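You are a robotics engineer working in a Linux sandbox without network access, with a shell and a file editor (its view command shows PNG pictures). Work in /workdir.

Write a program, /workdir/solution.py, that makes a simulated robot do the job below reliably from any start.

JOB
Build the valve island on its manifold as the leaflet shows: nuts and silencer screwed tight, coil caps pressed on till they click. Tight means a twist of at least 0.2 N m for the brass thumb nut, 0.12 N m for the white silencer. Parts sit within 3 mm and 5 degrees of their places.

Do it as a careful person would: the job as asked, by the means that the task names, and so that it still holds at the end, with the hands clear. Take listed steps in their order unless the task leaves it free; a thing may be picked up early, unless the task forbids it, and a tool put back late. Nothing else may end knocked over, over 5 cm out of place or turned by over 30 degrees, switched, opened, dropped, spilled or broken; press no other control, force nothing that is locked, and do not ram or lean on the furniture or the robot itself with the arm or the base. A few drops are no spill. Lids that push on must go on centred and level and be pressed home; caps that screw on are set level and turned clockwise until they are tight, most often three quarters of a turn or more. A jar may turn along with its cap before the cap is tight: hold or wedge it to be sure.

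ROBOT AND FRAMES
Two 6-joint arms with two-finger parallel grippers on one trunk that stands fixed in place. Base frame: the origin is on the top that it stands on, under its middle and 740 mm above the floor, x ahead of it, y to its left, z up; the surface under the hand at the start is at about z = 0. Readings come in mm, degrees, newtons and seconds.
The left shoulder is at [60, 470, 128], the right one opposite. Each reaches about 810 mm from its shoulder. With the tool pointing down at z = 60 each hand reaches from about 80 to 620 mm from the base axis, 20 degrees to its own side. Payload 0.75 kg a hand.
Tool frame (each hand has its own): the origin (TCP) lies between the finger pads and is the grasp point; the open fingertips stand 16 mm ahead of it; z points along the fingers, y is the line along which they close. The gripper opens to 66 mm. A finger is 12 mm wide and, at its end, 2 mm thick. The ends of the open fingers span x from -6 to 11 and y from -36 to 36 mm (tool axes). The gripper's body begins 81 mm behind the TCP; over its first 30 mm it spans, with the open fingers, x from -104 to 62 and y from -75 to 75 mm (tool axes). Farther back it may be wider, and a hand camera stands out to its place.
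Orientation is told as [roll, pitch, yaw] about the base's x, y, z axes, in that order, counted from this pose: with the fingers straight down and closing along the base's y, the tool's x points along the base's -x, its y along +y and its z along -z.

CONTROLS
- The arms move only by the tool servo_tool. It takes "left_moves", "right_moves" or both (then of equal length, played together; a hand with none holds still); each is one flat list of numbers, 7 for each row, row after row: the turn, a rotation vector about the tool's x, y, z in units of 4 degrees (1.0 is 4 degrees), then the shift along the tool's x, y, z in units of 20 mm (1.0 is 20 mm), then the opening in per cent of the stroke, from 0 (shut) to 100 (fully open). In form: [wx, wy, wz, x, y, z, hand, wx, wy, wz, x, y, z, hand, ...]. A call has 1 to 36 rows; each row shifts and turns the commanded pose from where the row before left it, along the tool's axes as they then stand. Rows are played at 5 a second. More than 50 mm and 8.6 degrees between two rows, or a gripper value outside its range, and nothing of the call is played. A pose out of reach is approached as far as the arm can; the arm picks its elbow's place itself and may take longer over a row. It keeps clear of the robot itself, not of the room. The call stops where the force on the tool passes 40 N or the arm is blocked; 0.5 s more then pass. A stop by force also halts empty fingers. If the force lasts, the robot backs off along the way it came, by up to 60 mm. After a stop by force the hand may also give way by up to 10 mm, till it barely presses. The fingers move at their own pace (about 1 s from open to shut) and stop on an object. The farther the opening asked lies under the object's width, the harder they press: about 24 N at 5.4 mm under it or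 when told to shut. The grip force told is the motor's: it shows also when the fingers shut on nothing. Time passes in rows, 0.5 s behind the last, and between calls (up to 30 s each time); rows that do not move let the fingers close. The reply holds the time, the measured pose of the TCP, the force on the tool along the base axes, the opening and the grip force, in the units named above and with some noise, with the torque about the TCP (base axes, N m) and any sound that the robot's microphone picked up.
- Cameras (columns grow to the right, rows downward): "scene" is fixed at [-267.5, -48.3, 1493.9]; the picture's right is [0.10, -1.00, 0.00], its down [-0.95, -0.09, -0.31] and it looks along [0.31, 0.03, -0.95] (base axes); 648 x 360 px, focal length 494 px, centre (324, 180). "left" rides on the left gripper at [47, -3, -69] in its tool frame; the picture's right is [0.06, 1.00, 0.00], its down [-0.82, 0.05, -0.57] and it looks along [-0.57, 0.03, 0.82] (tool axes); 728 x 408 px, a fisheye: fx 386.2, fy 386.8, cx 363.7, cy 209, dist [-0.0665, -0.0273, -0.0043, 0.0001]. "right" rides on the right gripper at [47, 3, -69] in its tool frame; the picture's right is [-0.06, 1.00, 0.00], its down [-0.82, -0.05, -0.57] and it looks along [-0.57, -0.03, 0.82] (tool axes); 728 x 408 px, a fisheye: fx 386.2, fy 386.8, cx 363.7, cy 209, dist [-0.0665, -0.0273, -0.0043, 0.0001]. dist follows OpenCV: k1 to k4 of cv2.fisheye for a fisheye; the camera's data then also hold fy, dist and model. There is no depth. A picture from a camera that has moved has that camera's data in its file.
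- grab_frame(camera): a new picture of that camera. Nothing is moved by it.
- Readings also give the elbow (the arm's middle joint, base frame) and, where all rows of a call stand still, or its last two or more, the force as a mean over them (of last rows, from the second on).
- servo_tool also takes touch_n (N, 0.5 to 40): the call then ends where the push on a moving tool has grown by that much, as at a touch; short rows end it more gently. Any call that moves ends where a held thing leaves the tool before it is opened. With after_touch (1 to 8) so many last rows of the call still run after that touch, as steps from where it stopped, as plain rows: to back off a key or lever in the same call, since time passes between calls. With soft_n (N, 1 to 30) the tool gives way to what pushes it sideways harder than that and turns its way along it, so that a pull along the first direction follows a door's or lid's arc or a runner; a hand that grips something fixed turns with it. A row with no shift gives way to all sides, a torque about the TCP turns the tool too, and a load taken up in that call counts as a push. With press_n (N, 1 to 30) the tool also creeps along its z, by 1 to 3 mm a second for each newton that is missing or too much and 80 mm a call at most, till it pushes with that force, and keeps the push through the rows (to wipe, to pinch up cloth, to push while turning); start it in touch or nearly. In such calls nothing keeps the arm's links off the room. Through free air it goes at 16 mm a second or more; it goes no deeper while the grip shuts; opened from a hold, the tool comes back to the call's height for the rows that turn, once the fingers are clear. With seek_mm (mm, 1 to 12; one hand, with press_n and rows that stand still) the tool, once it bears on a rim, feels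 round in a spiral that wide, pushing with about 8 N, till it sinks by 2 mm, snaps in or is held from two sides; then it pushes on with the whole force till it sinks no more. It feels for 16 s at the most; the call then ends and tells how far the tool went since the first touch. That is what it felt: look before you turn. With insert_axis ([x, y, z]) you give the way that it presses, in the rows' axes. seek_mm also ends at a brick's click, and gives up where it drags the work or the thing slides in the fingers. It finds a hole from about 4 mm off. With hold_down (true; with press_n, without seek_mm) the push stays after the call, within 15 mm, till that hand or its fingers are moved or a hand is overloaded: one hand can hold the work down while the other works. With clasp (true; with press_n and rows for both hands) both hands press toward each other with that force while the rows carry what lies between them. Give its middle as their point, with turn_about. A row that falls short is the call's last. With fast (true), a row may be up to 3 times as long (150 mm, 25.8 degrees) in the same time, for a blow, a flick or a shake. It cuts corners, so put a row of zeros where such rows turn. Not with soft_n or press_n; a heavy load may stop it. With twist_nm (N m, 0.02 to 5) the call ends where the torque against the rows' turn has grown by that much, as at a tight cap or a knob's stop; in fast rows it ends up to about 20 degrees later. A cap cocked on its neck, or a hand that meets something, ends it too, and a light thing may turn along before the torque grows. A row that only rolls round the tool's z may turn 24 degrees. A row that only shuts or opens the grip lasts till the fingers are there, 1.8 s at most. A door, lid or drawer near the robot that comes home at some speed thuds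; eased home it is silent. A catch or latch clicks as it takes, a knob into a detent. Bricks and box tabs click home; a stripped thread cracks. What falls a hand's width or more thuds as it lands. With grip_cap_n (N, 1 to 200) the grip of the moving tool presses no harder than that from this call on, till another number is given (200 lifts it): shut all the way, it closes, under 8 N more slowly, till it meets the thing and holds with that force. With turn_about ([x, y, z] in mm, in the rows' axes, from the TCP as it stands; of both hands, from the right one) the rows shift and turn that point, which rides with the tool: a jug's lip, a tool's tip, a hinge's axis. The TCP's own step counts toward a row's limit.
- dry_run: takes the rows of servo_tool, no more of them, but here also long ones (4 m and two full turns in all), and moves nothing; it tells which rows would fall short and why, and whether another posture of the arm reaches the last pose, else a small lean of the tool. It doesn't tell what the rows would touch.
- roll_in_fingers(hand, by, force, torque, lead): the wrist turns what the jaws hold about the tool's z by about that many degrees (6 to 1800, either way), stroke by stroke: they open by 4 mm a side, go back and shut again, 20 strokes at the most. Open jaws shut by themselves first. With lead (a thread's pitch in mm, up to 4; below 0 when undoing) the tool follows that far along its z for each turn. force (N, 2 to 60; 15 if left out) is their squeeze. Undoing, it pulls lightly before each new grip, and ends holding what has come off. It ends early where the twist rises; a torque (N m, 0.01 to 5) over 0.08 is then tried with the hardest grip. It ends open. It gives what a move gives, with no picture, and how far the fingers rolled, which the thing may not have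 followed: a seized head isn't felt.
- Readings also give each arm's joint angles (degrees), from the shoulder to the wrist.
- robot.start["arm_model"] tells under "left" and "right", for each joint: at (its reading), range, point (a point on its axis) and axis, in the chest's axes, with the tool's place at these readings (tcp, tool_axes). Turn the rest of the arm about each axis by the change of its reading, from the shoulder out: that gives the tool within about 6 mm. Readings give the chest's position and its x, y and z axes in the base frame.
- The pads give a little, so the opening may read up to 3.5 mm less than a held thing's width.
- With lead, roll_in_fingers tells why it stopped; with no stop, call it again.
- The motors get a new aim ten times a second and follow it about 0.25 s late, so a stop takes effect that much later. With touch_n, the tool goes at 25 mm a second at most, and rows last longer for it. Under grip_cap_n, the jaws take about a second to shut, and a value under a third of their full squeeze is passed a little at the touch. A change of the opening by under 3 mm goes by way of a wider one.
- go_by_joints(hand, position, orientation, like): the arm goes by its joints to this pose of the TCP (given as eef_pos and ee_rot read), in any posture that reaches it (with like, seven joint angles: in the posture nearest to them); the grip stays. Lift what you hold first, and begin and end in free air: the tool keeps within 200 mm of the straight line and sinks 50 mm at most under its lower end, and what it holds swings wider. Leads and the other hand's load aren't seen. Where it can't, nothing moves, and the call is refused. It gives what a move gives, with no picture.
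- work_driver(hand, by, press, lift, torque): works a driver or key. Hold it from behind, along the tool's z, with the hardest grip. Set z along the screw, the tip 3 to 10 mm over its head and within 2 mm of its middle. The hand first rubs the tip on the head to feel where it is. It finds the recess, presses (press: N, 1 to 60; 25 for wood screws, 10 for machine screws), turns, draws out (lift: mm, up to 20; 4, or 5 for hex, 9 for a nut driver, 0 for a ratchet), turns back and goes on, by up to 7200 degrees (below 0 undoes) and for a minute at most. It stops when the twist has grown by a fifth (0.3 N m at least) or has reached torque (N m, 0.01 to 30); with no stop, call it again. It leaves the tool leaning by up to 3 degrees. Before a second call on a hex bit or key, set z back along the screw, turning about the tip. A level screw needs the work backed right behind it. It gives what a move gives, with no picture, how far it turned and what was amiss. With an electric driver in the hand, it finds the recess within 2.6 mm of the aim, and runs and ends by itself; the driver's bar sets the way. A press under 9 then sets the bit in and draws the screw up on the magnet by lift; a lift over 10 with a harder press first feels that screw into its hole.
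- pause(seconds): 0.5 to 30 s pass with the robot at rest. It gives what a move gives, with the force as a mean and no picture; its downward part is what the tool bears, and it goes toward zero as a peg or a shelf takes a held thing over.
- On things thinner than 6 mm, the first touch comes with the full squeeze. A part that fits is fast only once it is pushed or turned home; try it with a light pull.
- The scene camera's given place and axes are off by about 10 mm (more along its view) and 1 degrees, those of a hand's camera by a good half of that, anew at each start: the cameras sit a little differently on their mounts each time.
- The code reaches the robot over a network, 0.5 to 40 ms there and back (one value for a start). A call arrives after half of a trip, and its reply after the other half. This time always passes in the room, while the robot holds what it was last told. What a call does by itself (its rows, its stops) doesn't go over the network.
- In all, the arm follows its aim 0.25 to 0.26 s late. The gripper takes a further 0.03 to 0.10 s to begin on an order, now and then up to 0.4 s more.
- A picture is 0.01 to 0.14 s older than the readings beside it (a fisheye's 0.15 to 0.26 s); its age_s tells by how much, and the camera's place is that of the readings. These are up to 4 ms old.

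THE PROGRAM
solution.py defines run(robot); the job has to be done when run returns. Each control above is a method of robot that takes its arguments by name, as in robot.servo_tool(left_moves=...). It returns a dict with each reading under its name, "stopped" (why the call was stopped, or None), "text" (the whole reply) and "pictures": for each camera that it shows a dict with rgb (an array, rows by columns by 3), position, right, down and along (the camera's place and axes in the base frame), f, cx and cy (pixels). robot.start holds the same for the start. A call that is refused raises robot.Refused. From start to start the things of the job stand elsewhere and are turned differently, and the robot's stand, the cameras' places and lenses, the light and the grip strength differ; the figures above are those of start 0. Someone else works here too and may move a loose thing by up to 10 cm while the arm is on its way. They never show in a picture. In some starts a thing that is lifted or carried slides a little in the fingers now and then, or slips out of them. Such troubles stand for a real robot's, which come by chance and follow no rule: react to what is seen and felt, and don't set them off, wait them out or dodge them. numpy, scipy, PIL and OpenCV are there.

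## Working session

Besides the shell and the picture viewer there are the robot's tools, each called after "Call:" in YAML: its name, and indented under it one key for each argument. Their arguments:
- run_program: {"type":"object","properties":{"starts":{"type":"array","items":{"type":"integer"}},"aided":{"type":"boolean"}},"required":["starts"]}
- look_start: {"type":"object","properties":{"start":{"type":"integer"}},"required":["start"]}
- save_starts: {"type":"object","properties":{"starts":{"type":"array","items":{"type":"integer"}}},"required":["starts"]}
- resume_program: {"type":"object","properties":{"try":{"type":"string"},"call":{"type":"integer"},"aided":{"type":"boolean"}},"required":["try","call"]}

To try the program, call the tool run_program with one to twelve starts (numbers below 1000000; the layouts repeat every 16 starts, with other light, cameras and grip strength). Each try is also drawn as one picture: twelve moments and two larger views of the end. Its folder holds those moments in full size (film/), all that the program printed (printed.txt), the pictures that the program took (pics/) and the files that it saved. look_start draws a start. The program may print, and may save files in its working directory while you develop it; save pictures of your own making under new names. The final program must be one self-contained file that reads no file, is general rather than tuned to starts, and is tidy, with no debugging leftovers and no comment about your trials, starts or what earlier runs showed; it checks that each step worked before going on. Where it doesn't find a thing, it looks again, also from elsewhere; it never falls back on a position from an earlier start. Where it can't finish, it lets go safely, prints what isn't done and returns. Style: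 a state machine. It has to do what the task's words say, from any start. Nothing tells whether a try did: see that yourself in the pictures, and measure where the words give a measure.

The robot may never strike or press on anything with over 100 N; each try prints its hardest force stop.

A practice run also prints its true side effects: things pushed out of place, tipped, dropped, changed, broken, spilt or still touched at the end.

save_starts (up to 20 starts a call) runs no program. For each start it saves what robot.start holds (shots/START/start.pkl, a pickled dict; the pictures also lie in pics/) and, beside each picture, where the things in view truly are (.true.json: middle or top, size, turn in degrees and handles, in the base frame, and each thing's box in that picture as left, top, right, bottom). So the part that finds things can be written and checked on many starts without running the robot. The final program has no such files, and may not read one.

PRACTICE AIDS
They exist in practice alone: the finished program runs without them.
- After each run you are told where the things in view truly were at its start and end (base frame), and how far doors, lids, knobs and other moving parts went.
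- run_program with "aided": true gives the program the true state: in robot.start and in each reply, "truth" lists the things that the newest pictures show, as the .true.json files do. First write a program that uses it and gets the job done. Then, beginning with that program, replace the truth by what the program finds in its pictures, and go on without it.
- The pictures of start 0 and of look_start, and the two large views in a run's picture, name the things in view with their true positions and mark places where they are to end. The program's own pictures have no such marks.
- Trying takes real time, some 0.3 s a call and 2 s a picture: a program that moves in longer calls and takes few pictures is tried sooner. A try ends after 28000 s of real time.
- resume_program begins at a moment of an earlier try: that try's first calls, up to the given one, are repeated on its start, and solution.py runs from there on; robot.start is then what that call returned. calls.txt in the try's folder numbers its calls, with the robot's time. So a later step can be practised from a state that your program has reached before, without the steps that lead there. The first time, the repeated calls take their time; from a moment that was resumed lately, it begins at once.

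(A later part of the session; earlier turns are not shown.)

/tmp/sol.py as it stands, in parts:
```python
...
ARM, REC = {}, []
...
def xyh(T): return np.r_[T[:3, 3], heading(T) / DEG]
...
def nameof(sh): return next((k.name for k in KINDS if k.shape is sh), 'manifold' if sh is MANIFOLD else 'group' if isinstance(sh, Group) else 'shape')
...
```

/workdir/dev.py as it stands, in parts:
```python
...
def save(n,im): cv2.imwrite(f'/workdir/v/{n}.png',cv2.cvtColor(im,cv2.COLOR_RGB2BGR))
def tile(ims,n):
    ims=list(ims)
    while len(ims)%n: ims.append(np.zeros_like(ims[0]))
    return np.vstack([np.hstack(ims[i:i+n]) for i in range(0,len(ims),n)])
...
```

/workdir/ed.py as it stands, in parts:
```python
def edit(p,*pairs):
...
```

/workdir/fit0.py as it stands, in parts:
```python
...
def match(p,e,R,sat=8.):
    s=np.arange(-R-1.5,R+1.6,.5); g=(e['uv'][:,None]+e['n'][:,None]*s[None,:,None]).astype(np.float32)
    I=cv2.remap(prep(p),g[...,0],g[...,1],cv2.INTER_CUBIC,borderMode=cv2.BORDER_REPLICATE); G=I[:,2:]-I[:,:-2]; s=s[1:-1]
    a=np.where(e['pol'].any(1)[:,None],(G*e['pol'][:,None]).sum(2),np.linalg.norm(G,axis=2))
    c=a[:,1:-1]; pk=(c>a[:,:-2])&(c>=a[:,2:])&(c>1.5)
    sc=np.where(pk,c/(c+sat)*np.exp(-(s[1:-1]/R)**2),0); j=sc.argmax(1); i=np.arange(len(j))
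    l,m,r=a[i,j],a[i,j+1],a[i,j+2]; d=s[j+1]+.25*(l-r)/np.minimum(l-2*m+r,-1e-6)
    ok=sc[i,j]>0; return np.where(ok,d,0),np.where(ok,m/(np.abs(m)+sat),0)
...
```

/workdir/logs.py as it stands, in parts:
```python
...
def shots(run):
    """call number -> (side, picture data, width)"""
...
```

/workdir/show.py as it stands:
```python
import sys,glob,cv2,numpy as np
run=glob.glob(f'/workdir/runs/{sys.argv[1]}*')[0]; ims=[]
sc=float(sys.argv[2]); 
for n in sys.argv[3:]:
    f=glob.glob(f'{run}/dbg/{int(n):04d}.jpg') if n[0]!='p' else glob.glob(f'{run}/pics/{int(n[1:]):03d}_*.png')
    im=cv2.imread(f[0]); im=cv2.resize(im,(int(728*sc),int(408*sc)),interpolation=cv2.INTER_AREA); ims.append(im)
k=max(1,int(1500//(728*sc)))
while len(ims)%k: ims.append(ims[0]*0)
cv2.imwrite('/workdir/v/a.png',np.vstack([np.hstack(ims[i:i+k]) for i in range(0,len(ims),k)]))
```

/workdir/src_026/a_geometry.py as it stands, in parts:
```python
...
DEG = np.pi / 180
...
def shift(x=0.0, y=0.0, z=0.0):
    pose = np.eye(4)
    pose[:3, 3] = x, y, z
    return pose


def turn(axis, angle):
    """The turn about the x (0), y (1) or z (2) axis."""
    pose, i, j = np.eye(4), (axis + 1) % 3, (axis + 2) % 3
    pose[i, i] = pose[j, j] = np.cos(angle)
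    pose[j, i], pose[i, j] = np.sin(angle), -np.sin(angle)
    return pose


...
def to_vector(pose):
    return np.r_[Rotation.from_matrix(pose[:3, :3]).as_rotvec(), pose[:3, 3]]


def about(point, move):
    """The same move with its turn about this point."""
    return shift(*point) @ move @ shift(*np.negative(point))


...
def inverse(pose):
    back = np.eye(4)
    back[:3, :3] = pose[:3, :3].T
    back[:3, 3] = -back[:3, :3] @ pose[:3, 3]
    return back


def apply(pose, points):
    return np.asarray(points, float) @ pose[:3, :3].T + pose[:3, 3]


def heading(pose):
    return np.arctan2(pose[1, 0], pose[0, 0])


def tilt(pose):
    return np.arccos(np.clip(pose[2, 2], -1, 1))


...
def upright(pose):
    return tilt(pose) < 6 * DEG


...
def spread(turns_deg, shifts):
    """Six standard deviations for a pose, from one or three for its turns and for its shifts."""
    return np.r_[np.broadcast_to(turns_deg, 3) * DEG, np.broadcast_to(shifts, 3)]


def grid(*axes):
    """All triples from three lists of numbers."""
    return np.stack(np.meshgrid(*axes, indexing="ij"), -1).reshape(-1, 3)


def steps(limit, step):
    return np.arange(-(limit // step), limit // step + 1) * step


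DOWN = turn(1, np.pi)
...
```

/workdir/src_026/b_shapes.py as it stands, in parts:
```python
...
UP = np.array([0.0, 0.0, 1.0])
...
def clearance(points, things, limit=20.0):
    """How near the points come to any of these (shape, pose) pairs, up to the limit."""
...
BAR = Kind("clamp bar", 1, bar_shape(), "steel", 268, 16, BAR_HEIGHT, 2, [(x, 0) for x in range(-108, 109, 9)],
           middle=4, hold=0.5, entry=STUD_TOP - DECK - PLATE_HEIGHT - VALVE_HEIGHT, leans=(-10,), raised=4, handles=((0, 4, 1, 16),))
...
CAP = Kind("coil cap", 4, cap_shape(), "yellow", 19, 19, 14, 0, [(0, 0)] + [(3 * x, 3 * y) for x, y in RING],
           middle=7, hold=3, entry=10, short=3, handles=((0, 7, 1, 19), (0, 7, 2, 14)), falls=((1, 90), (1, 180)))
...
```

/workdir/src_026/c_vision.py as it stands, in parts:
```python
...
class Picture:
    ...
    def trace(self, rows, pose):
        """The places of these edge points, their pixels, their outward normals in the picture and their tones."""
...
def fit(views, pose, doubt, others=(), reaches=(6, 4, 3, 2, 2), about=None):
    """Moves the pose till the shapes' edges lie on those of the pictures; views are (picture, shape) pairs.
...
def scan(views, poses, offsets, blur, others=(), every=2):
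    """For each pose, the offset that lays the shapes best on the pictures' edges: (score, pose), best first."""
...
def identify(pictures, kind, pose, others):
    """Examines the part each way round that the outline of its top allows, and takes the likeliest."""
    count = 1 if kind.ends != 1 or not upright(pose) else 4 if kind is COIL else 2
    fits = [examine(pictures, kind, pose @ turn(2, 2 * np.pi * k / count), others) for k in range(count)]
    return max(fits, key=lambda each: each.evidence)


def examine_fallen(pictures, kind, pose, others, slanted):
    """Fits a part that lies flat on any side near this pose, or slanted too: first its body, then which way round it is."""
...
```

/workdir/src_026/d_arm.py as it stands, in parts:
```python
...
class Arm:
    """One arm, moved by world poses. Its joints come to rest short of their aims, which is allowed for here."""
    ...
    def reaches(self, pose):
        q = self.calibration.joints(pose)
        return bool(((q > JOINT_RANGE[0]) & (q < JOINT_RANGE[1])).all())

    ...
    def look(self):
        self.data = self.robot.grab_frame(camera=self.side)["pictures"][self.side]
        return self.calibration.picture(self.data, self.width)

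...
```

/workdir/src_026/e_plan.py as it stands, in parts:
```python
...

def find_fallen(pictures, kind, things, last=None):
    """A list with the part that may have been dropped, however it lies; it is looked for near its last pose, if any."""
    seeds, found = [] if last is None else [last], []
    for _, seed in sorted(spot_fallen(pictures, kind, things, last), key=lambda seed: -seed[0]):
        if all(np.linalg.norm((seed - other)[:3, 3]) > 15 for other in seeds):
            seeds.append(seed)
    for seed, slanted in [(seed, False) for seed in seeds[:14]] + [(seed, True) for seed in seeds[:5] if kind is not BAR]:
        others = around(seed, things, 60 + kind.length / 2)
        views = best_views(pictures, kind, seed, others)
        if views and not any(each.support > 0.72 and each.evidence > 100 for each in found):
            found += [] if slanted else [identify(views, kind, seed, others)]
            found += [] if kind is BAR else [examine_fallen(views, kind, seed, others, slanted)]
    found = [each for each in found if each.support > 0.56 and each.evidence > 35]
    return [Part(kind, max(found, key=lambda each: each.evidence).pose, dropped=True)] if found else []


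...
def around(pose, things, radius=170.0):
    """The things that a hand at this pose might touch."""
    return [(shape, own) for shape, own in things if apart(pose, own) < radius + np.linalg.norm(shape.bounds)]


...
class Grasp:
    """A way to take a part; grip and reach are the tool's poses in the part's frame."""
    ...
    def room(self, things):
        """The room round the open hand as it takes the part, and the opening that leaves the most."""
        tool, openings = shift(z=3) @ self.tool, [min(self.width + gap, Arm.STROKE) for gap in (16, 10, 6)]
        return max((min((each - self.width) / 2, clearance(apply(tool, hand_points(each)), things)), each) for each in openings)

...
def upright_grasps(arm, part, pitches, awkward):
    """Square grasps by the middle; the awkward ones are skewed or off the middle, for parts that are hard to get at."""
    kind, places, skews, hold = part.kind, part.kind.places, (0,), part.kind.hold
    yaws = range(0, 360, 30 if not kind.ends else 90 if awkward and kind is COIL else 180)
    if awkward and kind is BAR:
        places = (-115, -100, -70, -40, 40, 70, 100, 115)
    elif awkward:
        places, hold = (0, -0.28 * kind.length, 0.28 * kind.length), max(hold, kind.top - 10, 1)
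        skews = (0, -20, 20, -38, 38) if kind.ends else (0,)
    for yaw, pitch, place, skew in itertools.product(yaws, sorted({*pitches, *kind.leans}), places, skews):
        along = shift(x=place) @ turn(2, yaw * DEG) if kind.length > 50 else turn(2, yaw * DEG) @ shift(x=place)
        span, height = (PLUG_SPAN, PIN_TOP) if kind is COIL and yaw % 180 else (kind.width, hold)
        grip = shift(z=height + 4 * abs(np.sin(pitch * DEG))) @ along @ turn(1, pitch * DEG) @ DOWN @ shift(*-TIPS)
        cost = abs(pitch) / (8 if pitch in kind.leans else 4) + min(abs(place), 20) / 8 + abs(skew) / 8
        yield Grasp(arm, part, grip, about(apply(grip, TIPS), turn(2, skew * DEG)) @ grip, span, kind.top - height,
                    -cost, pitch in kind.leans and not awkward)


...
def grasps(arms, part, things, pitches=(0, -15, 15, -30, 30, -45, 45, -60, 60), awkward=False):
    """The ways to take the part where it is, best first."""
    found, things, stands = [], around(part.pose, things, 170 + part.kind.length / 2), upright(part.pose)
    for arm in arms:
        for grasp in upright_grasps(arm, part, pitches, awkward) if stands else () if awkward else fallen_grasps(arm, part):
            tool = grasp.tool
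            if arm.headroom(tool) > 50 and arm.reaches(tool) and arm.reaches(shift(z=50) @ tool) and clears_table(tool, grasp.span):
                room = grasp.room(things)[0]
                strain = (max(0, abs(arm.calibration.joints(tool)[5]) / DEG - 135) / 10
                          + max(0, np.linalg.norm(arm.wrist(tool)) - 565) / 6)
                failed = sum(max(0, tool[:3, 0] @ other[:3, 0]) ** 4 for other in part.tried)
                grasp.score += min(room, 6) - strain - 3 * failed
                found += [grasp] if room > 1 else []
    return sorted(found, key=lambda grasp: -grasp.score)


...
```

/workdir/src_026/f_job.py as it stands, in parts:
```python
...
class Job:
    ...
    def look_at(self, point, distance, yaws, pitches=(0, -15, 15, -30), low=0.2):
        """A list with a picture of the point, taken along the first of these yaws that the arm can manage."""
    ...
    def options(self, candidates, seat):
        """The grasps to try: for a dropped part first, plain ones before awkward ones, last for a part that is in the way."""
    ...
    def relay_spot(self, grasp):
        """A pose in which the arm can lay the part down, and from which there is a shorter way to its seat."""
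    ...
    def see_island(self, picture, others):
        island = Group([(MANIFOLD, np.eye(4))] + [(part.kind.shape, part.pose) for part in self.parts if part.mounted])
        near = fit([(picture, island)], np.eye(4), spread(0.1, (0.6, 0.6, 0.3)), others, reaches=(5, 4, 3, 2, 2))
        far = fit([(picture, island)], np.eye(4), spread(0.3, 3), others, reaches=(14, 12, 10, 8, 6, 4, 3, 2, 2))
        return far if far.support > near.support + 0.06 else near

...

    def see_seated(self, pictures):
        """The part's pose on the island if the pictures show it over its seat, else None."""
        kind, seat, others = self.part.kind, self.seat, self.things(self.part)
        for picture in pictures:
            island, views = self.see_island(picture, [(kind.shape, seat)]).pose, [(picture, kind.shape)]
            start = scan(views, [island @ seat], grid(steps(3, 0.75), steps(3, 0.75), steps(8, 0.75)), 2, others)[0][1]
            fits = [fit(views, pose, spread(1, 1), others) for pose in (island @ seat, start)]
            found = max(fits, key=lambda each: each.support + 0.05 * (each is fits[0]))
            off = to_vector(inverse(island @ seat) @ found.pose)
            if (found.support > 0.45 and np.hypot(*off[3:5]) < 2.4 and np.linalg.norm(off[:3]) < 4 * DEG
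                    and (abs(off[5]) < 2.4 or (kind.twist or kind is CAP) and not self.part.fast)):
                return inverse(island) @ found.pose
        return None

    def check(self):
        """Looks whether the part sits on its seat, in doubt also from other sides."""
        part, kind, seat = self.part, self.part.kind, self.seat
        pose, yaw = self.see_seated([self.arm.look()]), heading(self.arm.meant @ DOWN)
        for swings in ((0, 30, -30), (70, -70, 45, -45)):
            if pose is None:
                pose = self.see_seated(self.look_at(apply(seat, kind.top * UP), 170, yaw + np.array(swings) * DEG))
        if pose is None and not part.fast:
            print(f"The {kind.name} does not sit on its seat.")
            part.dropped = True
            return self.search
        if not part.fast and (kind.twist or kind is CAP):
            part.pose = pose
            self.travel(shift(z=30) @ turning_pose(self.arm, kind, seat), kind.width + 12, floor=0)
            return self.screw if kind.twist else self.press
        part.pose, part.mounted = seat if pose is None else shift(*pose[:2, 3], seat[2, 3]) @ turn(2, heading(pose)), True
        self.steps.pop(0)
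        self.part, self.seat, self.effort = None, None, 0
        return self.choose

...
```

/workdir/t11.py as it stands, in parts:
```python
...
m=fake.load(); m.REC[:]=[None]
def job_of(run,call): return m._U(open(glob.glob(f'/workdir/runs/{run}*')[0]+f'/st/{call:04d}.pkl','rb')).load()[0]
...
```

View /workdir/v/a.png

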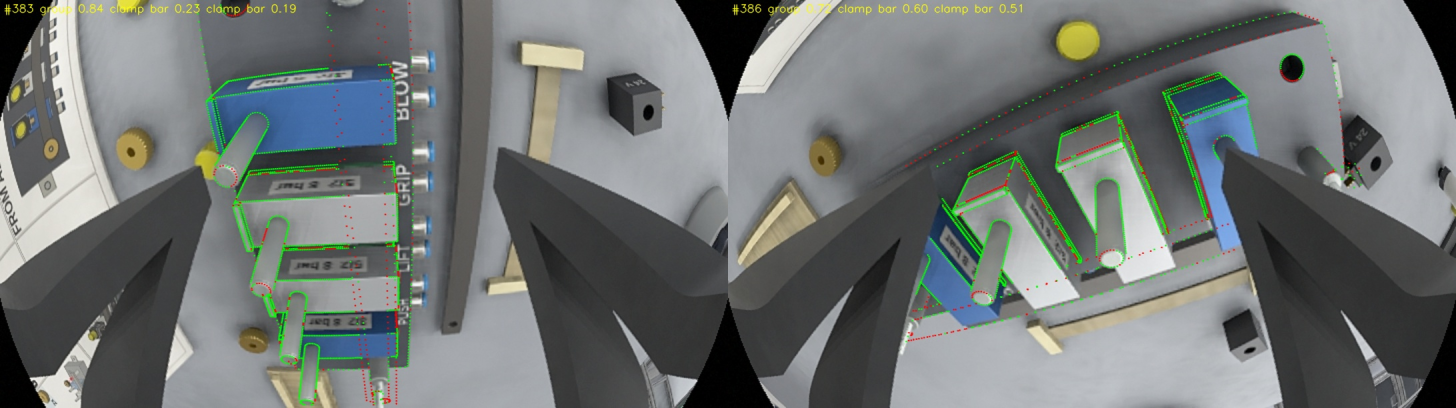

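```bash
cd /workdir && python3 - <<'E'
from ed import edit
edit('f_job.py',
(('''    def see_seated(self''','''        if pose is None and not part.fast:'''),
'''    def see_seated(self, pictures):
        """The part's pose on the island if the pictures together show it over its seat, else None."""
        kind, seat, others = self.part.kind, self.seat, self.things(self.part)
        views = [(picture, kind.shape) for picture in pictures]
        start = scan(views, [seat], grid(steps(3, 0.75), steps(3, 0.75), steps(8, 0.75)), 2, others)[0][1]
        fits = [fit(views, pose, spread(1, 1), others) for pose in (seat, start)]
        found = max(fits, key=lambda each: each.support + 0.05 * (each is fits[0]))
        off = to_vector(inverse(seat) @ found.pose)
        low_enough = abs(off[5]) < 2.4 or (kind.twist or kind is CAP) and not self.part.fast
        centred = np.hypot(*off[3:5]) < 2.4 and np.linalg.norm(off[:3]) < 4 * DEG
        return found.pose if found.support > 0.47 and centred and low_enough else None

    def check(self):
        """Looks whether the part sits on its seat; in doubt, or after a drop, also from other sides."""
        part, kind, seat = self.part, self.part.kind, self.seat
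        pictures, yaw = [], heading(self.arm.meant @ DOWN)
        for swings in ((), (30, -30, 0), (-70, 70, -45, 45)):
            for picture in self.look_at(apply(seat, kind.top * UP), 170, yaw + np.array(swings) * DEG) if swings else [self.arm.look()]:
                picture.pose = inverse(self.see_island(picture, [(kind.shape, seat)]).pose) @ picture.pose
                pictures.append(picture)
            pose = self.see_seated(pictures)
            if pose is not None and (swings or not part.dropped):
                break
'''))
edit('e_plan.py',
('''            found += [] if slanted else [identify(views, kind, seed, others)]
            found += [] if kind is BAR else [examine_fallen(views, kind, seed, others, slanted)]
''','''            fits = [] if slanted else [identify(views, kind, seed, others)]
            fits += [] if kind is BAR else [examine_fallen(views, kind, seed, others, slanted)]
            found += [each for each in fits if clearance(apply(each.pose, [kind.middle * UP]), known) > 0]
'''),
('''    seeds, found = [] if last is None else [last], []
''','''    seeds, found, known = [] if last is None else [last], [], [thing for thing in things if thing[0] is kind.shape]
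'''))
E
python3 build.py; cat > t50.py <<'E'
# re-run find_fallen on the pictures of a search
from t11 import *
import time
def again(run,call):
    m.REC[:]=[None]; job=job_of(run,call); m.REC[:]=[]; m.QUIET[0]=1
    nxt=min(n for n in (int(s[-8:-4]) for s in glob.glob(f'runs/{run}/st/*.pkl')) if n>call)
    S=shots(run); cal={a.side:a.calibration for a in job.arms}; P=[cal[h].picture(d,w) for n,(h,d,w) in S.items() if call<n<=nxt]
    part=job.part; things=job.things(part); return job,part,things,P
if __name__=='__main__':
    job,part,things,P=again(sys.argv[1],int(sys.argv[2])); t=time.time()
    F=[]; ef=m.examine_fallen; idf=m.identify
    def rec(f,tag):
        def g(*a): r=f(*a); print(tag,a[-1] is True,m.xyh(a[2]).round(),f's{r.support:.2f} e{r.evidence:.0f}',m.xyh(r.pose).round(),round(tilt(r.pose)/DEG),round(time.time()-t)); return r
        return g
    m.examine_fallen=rec(ef,'f'); m.identify=rec(idf,'u')
    print([m.xyh(p.pose) for p in m.find_fallen(P,part.kind,things,part.pose)])
    save('a',tile([p.rgb for p in P],2))
E
python3 t50.py 026_start48 262
```

```text
2131 lines
u False [-16. 156.   0.  61.] s0.25 e-131 [ -15.  159.   -0. -120.] 0 3
f False [-16. 156.   0.  61.] s0.43 e22 [-10. 168.  12. 176.] 91 6
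u False [-1. 40. 59.  0.] s0.47 e46 [ 0. 39. 58.  0.] 0 6
f False [-1. 40. 59.  0.] s0.94 e105 [ 0. 23. 35. -0.] 1 8
u False [-31. 205.   0.  84.] s0.68 e383 [-30. 205.  -0.  85.] 0 9
f False [-31. 205.   0.  84.] s0.69 e391 [-30. 205.  -0.  85.] 0 12
u False [-37. 100.  45.  60.] s0.30 e-139 [ -37.  100.   46. -120.] 0 13
f False [-37. 100.  45.  60.] s0.37 e-14 [-38.  96.  48.  73.] 19 16
u False [-31.  97.  59. 108.] s0.23 e-215 [-27.  91.  59. -72.] 0 16
f False [-31.  97.  59. 108.] s0.36 e-20 [-22.  88.  64. -98.] 1 18
u False [  8. 181.   0.  48.] s0.30 e-139 [ 14. 186.  -1.  42.] 0 18
f False [  8. 181.   0.  48.] s0.46 e86 [  5. 193.  11.  85.] 93 21
u False [  5. 199.   0.  96.] s0.31 e-142 [  5. 198.   0. -85.] 0 21
f False [  5. 199.   0.  96.] s0.46 e83 [  5. 193.  11.  85.] 92 23
u False [ 23. 148.  45.  24.] s0.21 e-301 [  17.  152.   46. -152.] 0 24
f False [ 23. 148.  45.  24.] s0.36 e-17 [ -2. 142.  40.  -6.] 77 25
u False [-31. 205.  21.  84.] s0.43 e42 [-31. 205.  21.  84.] 1 26
f False [-31. 205.  21.  84.] s0.66 e346 [-29. 205.   0.  85.] 4 28
u False [ -7. 151.  59.  36.] s0.25 e-221 [ -9. 149.  58.  42.] 0 28
f False [ -7. 151.  59.  36.] s0.35 e-25 [-12. 155.  67.  84.] 6 30
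u False [-37.  37.  59.   0.] s0.36 e-51 [-34.  36.  60. 176.] 0 31
f False [-37.  37.  59.   0.] s0.00 e-264 [ -25.   24.   60. -179.] 178 34
u False [-67. 121.   0. 108.] s0.23 e-171 [-61. 115.   1. -67.] 0 35
f False [-67. 121.   0. 108.] s0.35 e-19 [-56. 122. -14. -96.] 24 37
u False [-67.  94.  10.  36.] s0.25 e-176 [ -66.   93.    9. -146.] 0 38
f False [-67.  94.  10.  36.] s0.35 e-29 [-60.  94.  40. 135.] 85 40
u False [-49. 157.  45. 108.] s0.21 e-262 [-43. 151.  44. -71.] 0 40
f False [-49. 157.  45. 108.] s0.31 e-43 [-25. 165.  45.  90.] 86 43
f True [-16. 156.   0.  61.] s0.42 e11 [-12. 155.  24.  -4.] 176 51
f True [-1. 40. 59.  0.] s0.58 e128 [-15.  34.  51. 111.] 56 59
f True [-31. 205.   0.  84.] s0.69 e395 [-30. 205.  -0.  85.] 0 69
f True [-37. 100.  45.  60.] s0.40 e-1 [ -37.   93.   53. -139.] 49 79
f True [-31.  97.  59. 108.] s0.41 e14 [-43.  88.  81. -83.] 126 90
[array([-30.36, 204.97,  -0.28,  84.69])]
```

```bash
cd /workdir && python3 - <<'E'
from ed import edit
edit('e_plan.py',
('''    seeds, found, known = [] if last is None else [last], [], [thing for thing in things if thing[0] is kind.shape]
''','''    seeds, found = [] if last is None else [last], []
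'''),
('''if clearance(apply(each.pose, [kind.middle * UP]), known) > 0]''','''if can_lie(kind, each.pose, others)]'''),
('''each.support > 0.72 and each.evidence > 100 for each in found''','''each.evidence > (100 if each.support > 0.72 else 300) for each in found'''),
('''def find_fallen(''','''def can_lie(kind, pose, things):
    """Whether a part at this pose is neither in the place of a known one nor deep in anything."""
    same = [thing for thing in things if thing[0] is kind.shape]
    return clearance(apply(pose, [kind.middle * UP]), same) > 0 and clearance(apply(pose, kind.points), things) > -5.5


def find_fallen('''))
E
python3 build.py; cat > t51.py <<'E'
# replay the seat checks of logged runs
from t11 import *
m.QUIET[0]=1
for run in sys.argv[1:]:
    S=shots(run); T=[re.match(r'== (\w+) @(\d+)',l).groups() for l in open(glob.glob(f'runs/{run}*')[0]+'/trace.txt') if l.startswith('== ')]; out=[]
    for (st,n),(nx,n2) in zip(T,T[1:]):
        if st!='check': continue
        n,n2=int(n),int(n2); m.REC[:]=[None]; job=job_of(run,n); m.REC[:]=[]
        if job.seat is None: continue
        cal={a.side:a.calibration for a in job.arms}; P=[]; res=''
        F=[]; f0=m.fit
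        for k,(h,d,w) in S.items():
            if n<k<=n2:
                p=cal[h].picture(d,w); p.pose=inverse(job.see_island(p,[(job.part.kind.shape,job.seat)]).pose)@p.pose; P.append(p)
                def g(*a,**kw): r=f0(*a,**kw); F.append(r.support); return r
                m.fit=g; r=job.see_seated(P); m.fit=f0; res+=f'{max(F[-2:]):.2f}'+('+' if r is not None else '-')
        out.append(f"{job.part.kind.name.split()[-1]}{'*' if job.part.dropped else ''}:{res}{'' if nx=='choose' else '>'+nx}")
    print(run,*out,flush=True)
E
export OMP_NUM_THREADS=1 OPENBLAS_NUM_THREADS=1; python3 t51.py 026_start40 026_start17 026_start55 025_start28 025_start29 > /tmp/a.txt & python3 t51.py 026_start34 026_start48 025_start30 025_start102 025_start42 025_start27; wait; cat /tmp/a.txt
```

```text
2137 lines
026_start34 plate:0.97+ plate:0.99+ plate:0.99+ plate:0.98+ valve:0.92+ valve*:0.83+ valve:0.86+ valve:0.91+ bar:0.92+ nut:0.76+ nut:0.74+ silencer:0.84+ coil:0.84+ coil*:0.81+ coil:0.81+ coil:0.82+ cap:0.94+ cap:0.93+ cap:0.85+ cap:0.88+
026_start48 plate:0.98+ plate:1.00+ plate:1.00+ plate:0.99+ valve:0.91+ valve:0.85+ valve*:0.92+ valve:0.87+ bar:0.87+ nut:0.78+ nut:0.82+ silencer:0.83+ coil:0.82+ coil:0.22-0.20-0.22->search coil*:0.19-0.16-0.21->search
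025_start30 plate:0.98+ valve*:0.90+ coil*:0.54+ cap*:0.81+>press cap*:0.75+
025_start102 plate:0.97+ plate:0.97+ plate:0.97+ plate:0.99+ valve:0.89+ valve:0.83+ valve:0.83+ valve:0.81+ bar:0.82+ nut:0.71+ nut:0.81+ silencer:0.81+ coil:0.73+ coil:0.75+ coil:0.70+ coil:0.71+ cap:0.88+ cap:0.96+ cap:0.88+ cap:0.88+
025_start42 plate:1.00+ plate:1.00+ plate:1.00+ plate:1.00+ valve:0.95+ valve:0.83+ valve:0.83+ valve:0.91+ bar:0.95+ nut:0.81+ nut:0.83+ silencer:0.83+ coil:0.78+ coil:0.78+ coil:0.80+ coil*:0.78+ cap:0.91+ cap:0.93+ cap:0.85+ cap:0.91+
025_start27 plate*:0.17-0.16-0.14->search
026_start40 plate:0.99+ plate:1.00+ plate:1.00+ plate:0.98+ valve:0.92+ valve:0.85+ valve:0.86+ valve:0.91+ bar*:0.21-0.24-0.34- nut:0.85+ nut:0.83+ silencer:0.80+ coil:0.76+ coil:0.76+ coil:0.86+ coil:0.82+ cap:0.90+ cap:0.90+ cap:0.87+ cap*:0.90+
026_start17 plate:0.99+ plate:1.00+ plate:0.99+ plate:1.00+ valve:0.89+ valve:0.86+ valve:0.83+ valve:0.94+ bar:0.88-0.89+ nut:0.81+ nut:0.71+ silencer:0.84+ coil:0.75+ coil:0.73+ coil*:0.86+ coil:0.83+ cap:0.87+ cap:0.86+ cap*:0.19-0.18-0.18->search cap:0.89+
026_start55 plate:0.99+ plate:0.99+ plate:0.99+ plate:1.00+ valve:0.88+ valve:0.77+ valve:0.80+ valve:0.94+ bar:0.91+ nut*:0.21-0.22-0.17->search nut*:0.77+ nut:0.62+ silencer:0.86+ coil*:0.72+ coil:0.88+ coil:0.87+ coil:0.83+ cap:0.90+ cap:0.92+ cap:0.92+ cap:0.90+>press cap:0.91+
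025_start28 silencer*:0.15-0.24-0.23->search silencer*:0.21-0.22-0.23->search silencer*:0.84+ plate:1.00+ valve:0.89+ coil*:0.80+ cap*:0.18-0.22-0.24->search cap*:0.89+
025_start29 plate:1.00+ plate:1.00+ valve*:0.85+ valve*:0.90+ bar*:0.28-0.26-0.26->search bar*:0.74- nut*:0.76+ nut*:0.81+>screw nut*:0.80+ silencer:0.80+
```

```bash
cd /workdir && python3 show.py 026_start35 1 172 184; cat > t52.py <<'E'
from t11 import *
job=job_of('026_start35',184); part=job.part; m.REC[:]=[]; print(part.pose.round(2))
things=m.around(part.pose,job.things(part),200)
print([(m.nameof(s),m.xyh(T).round()) for s,T in things])
for arm in job.arms[:1]:
  R=[]
  for yaw,pitch,place,skew,roll in __import__('itertools').product((0,180),(0,-15,15,-30,30,-45,45),(-30,-26,-20,0,20,26,30),(0,-20,20,-38,38),(0,-15,15)):
    grip=shift(z=1+4*abs(np.sin(pitch*DEG)))@shift(x=place)@turn(2,yaw*DEG)@turn(1,pitch*DEG)@DOWN@shift(*-m.TIPS)
    g=m.Grasp(arm,part,grip,about(apply(grip,m.TIPS),turn(2,skew*DEG)@turn(0,roll*DEG))@grip,26,3,0)
    if arm.reaches(g.tool): R.append((round(g.room(things)[0],1),yaw,pitch,place,skew,roll))
  print(sorted(R,reverse=True)[:10]); print(sorted([r for r in R if r[5]==0],reverse=True)[:10])
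E
python3 t52.py
```

```text
[[ -0.94  -0.34   0.06  33.22]
 [  0.34  -0.93   0.16 169.28]
 [  0.     0.17   0.99   1.53]
 [  0.     0.     0.     1.  ]]
[('shape', array([-366.,  -45.,   -0.,    0.])), ('manifold', array([0., 0., 0., 0.])), ('shape', array([141.,  12.,   4.,   6.])), ('shape', array([-125.,    0.,    0.,   90.])), ('seal plate', array([ 60., 394.,  13.,   0.])), ('seal plate', array([-0., 72., 32.,  0.])), ('seal plate', array([ 1., 24., 32., -0.])), ('blue valve', array([-50., 317.,   4., 174.])), ('brass nut', array([75., 11.,  1.,  0.])), ('clamp bar', array([-103.,  -20.,    7.,   78.])), ('silver valve', array([-204.,   78.,    1., -130.]))]
[(8.0, 180, 30, 30, -38, 15), (8.0, 180, 30, 26, -38, 15), (8.0, 180, 15, 30, -20, 15), (8.0, 180, 15, 30, -38, 15), (8.0, 180, 15, 26, -38, 15), (8.0, 180, 15, 20, -38, 15), (8.0, 180, 0, 30, 20, 15), (8.0, 180, 0, 30, 0, 15), (8.0, 180, 0, 30, -20, 15), (8.0, 180, 0, 30, -38, 15)]
[(8.0, 180, -15, -26, 38, 0), (8.0, 180, -15, -30, 38, 0), (8.0, 0, 15, -30, 38, 0), (8.0, 0, 0, -26, 38, 0), (8.0, 0, 0, -30, 38, 0), (8.0, 0, -15, -20, 38, 0), (8.0, 0, -15, -26, 38, 0), (8.0, 0, -15, -30, 38, 0), (8.0, 0, -15, -30, 20, 0), (np.float64(7.5), 180, -30, 30, -38, 0)]
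```

View /workdir/v/a.png

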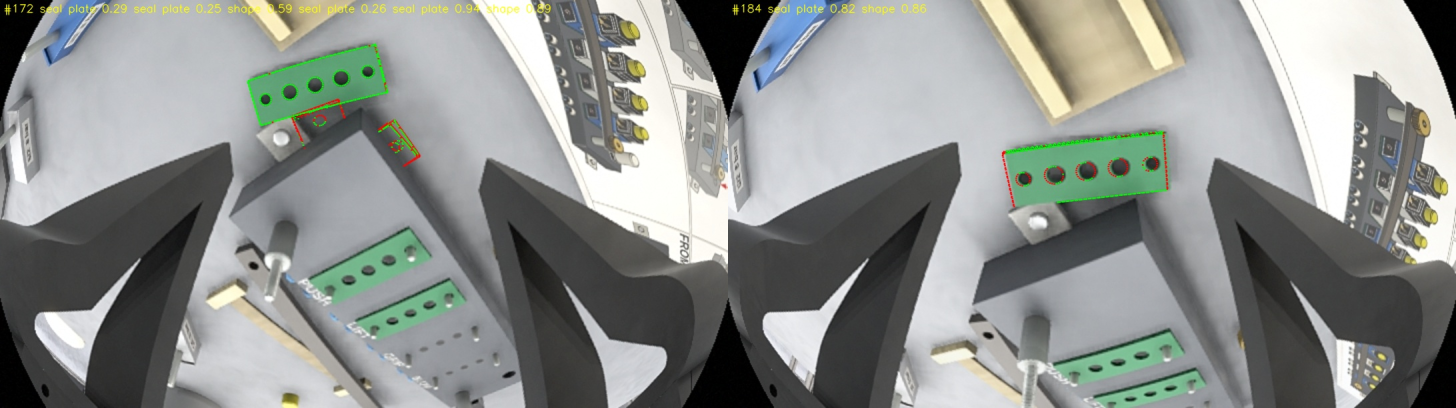

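```bash
cd /workdir && python3 - <<'E'
from ed import edit
edit('e_plan.py',
('''        places, hold = (0, -0.28 * kind.length, 0.28 * kind.length), max(hold, kind.top - 10, 1)
''','''        places = [0, *(sign * place for sign in (-1, 1) for place in (0.28 * kind.length, kind.length / 2 - 7))]
        hold = max(hold, kind.top - 10, 1)
'''),
('''    found, things, stands = [], around(part.pose, things, 170 + part.kind.length / 2), upright(part.pose)
''','''    found, things = [], around(part.pose, things, 170 + part.kind.length / 2)
    stands = tilt(part.pose) < 25 * DEG if awkward else upright(part.pose)
'''))
E
python3 build.py; cat > t48.py <<'E'
from t11 import *
import time
m.QUIET[0]=1
job=job_of(sys.argv[1],int(sys.argv[2])); m.REC[:]=[]
m.Arm.admits=lambda *a:True
t=time.time(); kind,seat=job.steps[0]
for g in job.options([p for p in job.parts if p.kind is kind and not p.mounted],seat):
    s=job.relay_spot(g); print(m.xyh(g.part.pose),g.score,g.grip[:3,3],g.room(job.things(g.part)),s is not None,time.time()-t)
    if s is not None: break
E
python3 t48.py 026_start35 184; python3 t48.py 026_start17 1158; python3 show.py 026_start17 1 1146 1158; python3 st.py 026 160 | grep -vE "^ @[0-9]+ [a-z]+: A [0-9.]+( [0-9.]+)? P (M|D) [0-9.]+( SCREW TIGHTEN)?( C [0-9.]+)?$" | head -90
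```

```text
2139 lines
[ 33.22 169.28   1.53 159.88] 0.6969526810266586 [ 0.28 -0.   18.53] (np.float64(2.5719526810266586), 32) True 3.3433268070220947
[-249.8    64.77    1.26    0.  ] 6.0 [ 4.  0. 19.] (8.0, 35) True 9.754396200180054
026_start17
 CALIBRATE SURVEY
 @283 valve: A 0.88 P M 0.83 seek 0.84 C 0.86
 @397 bar: A 0.96 P M 0.96 C 0.86 0.95
 @428 nut: A 0.26 SEARCH SURVEY
 @478 nut: A 0.13 SEARCH
 @797 coil: A 0.88 P M 0.82 seek 0.83 C 0.75
 @847 coil: A 0.86 P M !!injected: the held thing left the tool' RECOVER SEARCH SEARCH
 @886 coil: A 0.86 P M !!stopped in row 10 (right hand): the hel RECOVER SEARCH SEARCH
 @924 coil: A 0.77 P D 0.63(t90.4) SEARCH
 @952 coil: A 0.89 P D 0.72(t89.8) SEARCH
 @981 coil: A 0.91 P D 0.62 SEARCH
 @1010 coil: A 0.82 P M 0.87 seek 0.65(t3.8) C 0.87
 @1112 cap: A 0.86 P M !!injected: the held thing left the tool' RECOVER C 0.20 0.37 0.28 SEARCH SEARCH
 @1178 cap: !!no coil cap can be taken')
 RECOVER SEARCH
 @1192 cap: !!no coil cap can be taken')
 RECOVER SEARCH
 @1206 cap: !!no coil cap can be taken')
 RECOVER SEARCH
 @1220 cap: !!no coil cap can be taken')
 RECOVER SEARCH
 @1234 cap: !!no coil cap can be taken')
 RECOVER SEARCH
 @1248 cap: !!no coil cap can be taken')
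 RECOVER SEARCH
 @1262 cap: !!no coil cap can be taken')
 FINISH
026_start34
 CALIBRATE SURVEY
 @263 valve: A 0.85 P M !!injected: the held thing left the tool' RECOVER SEARCH
 @394 bar: A 0.86 P M 0.96 0.84(t5.3) 0.96(t6.5) seek 0.99 C 0.91
 @536 nut: A 0.98 P M 0.85 seek 0.84 SCREW TIGHTEN C 0.74
 @686 coil: A 0.89 0.82 P D !!injected: the held thing left the tool' RECOVER SEARCH
 @714 coil: A 0.78 P D 0.62 SEARCH
 @774 coil: A 0.89 P M 0.83 seek 0.86 C 0.81
 @801 coil: A 0.85 P M 0.76(t4.4) C 0.82
 @927 part: FINISH
026_start35
 CALIBRATE SURVEY
 @144 plate: A 0.96 P M !!injected: the held thing left the tool' RECOVER SEARCH SEARCH
 @207 plate: !!no seal plate can be taken')
 RECOVER SEARCH
 @221 plate: !!no seal plate can be taken')
 RECOVER SEARCH
 @235 plate: !!no seal plate can be taken')
 RECOVER SEARCH
 @249 plate: !!no seal plate can be taken')
 RECOVER SEARCH
 @263 plate: !!no seal plate can be taken')
 RECOVER SEARCH
 @277 plate: !!no seal plate can be taken')
 RECOVER SEARCH
 @291 plate: !!no seal plate can be taken')
 FINISH
026_start40
 CALIBRATE SURVEY
 @359 bar: A 0.88 P M !!injected: the held thing left the tool' RECOVER C 0.27 0.23 0.60
 @498 nut: A 0.85 0.92 P M 0.84 seek 0.83 SCREW TIGHTEN C 0.83
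 @731 coil: A 0.35 SEARCH
 @770 cap: A 0.96 P M 0.94 seek 0.92 C 0.94
 @836 cap: A 0.97 P M !!injected: the held thing left the tool' RECOVER SEARCH SEARCH
 @896 part: FINISH
026_start48
 CALIBRATE SURVEY
 @248 valve: A 0.84 P M !!injected: the held thing left the tool' RECOVER SEARCH SEARCH
 @415 bar: A 0.86 P M 0.84 seek 0.85 C 0.87
 @444 nut: A 0.95 P M 0.91 seek 0.88 SCREW TIGHTEN C 0.78
 @526 nut: A 0.86 P M 0.75(t4.7) SCREW TIGHTEN C 0.82
 @684 coil: A 0.92 P M 0.82 C 0.26 0.34 0.28 SEARCH
 @728 coil: A 0.84 P M 0.78 0.73 0.76 seek 0.72 0.71 seek 0.73 !!the coil does not go on')
 RECOVER D 0.79 SEARCH
 @800 coil: A 0.86 P M 0.75 seek 0.71 0.70 seek 0.70 0.70 seek 0.70 !!the coil does not go on')
 RECOVER D 0.79 SEARCH
 @870 coil: A 0.84 P M 0.79 seek 0.70 0.75 seek 0.68 C 0.20 0.25 0.31 SEARCH SEARCH SEARCH SEARCH
 @966 coil: A 0.89 P M 0.71 seek 0.70 0.69 seek 0.72 0.71 seek 0.80 !!the coil does not go on')
 RECOVER D 0.75 SEARCH
 @1038 coil: A 0.76 P M 0.67 0.76 0.72 seek 0.77 0.71 seek 0.75 !!the coil does not go on')
 RECOVER D 0.78 SEARCH
 @1104 coil: A 0.86 P M 0.74 seek 0.77 0.72 seek 0.73 0.72 seek 0.74 !!the coil does not go on')
 RECOVER D 0.80 SEARCH
 @1172 coil: A 0.86 P M 0.77 seek 0.79 0.77 seek 0.78 0.75 seek 0.77 !!the coil does not go on')
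 RECOVER D 0.78 SEARCH
 @1241 coil: A 0.84 P FINISH RECOVER D 0.80
026_start55
 CALIBRATE SURVEY
 @335 bar: A 0.78 P M 0.96 seek 0.83(t7.0) C 0.89
 @369 nut: A 0.83 P M !!injected: the held thing left the tool' RECOVER C 0.21 0.24 0.21 SEARCH SEARCH
 @414 nut: A 0.71 P D 0.44(t90.1) SEARCH
 @443 nut: A 0.63 P D 0.72 SEARCH
```

View /workdir/v/a.png

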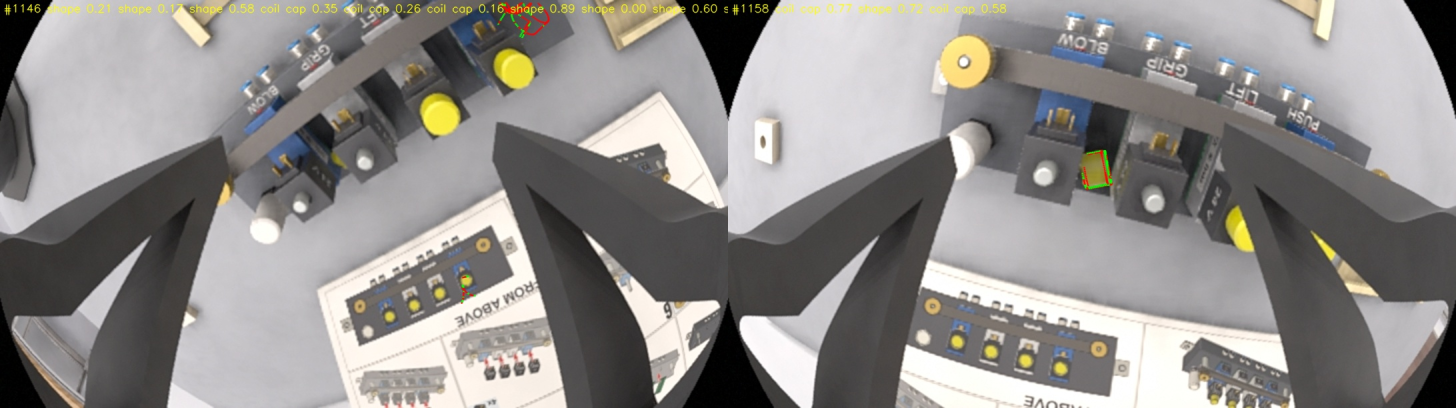

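```bash
cd /workdir && ls && wc -l src/*.py && cat build.py
```

```text
__pycache__
build.py
cam0.py
collect6.py
dev.py
devtail.py
drops.py
ed.py
exp1.py
fake.py
fall.py
fit0.py
lib0.py
logs.py
off.py
old
pics
runs
sheet.py
shots
show.py
solution.py
src
src_014
src_017
src_020
src_021
src_022
src_023
src_025
src_026
st.py
start0
t1.py
t10.py
t11.py
t12.py
t13.py
t14.py
t15.py
t16.py
t17.py
t18.py
t19.py
t2.py
t20.py
t21.py
t22.py
t23.py
t24.py
t25.py
t26.py
t27.py
t28.py
t3.py
t30.py
t31.py
t32.py
t33.py
t4.py
t40.py
t41.py
t42.py
t43.py
t44.py
t45.py
t46.py
t47.py
t48.py
t49.py
t5.py
t50.py
t51.py
t52.py
t6.py
t7.py
t8.py
t9.py
tq.sh
tr.sh
up.py
v
x_drop.py
x_dry.py
x_mix.py
   158 src/a_geometry.py
   368 src/b_shapes.py
   407 src/c_vision.py
   202 src/d_arm.py
   322 src/e_plan.py
   565 src/f_job.py
  2022 total
"""python3 build.py final | python3 build.py [key=value ...]  (keys: stop, run+call [resume], at, pre, extra)"""
import glob,re,sys
def source():
    out=''
    for f in sorted(glob.glob('/workdir/src/?_*.py')):
        s=open(f).read(); out+=re.sub(r'^from [a-z]_\w+ import \*\n','',s)
    return out
if __name__=='__main__':
    out=source()
    if sys.argv[1:]!=['final']:
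        o=dict(a.split('=',1) for a in sys.argv[1:])
        if 'call' in o: o['call']=int(o['call']); o['state']=f"/workdir/runs/{o['run']}/st/{o['call']:04d}.pkl"; open(o['state'])
        out+=f"\n\nOPT = {o!r}\n"+open('/workdir/devtail.py').read()
        if 'extra' in o: out+='\n'+open(o['extra']).read()
    open('/workdir/solution.py','w').write(out); compile(out,'s','exec'); print(out.count('\n'),'lines')
```

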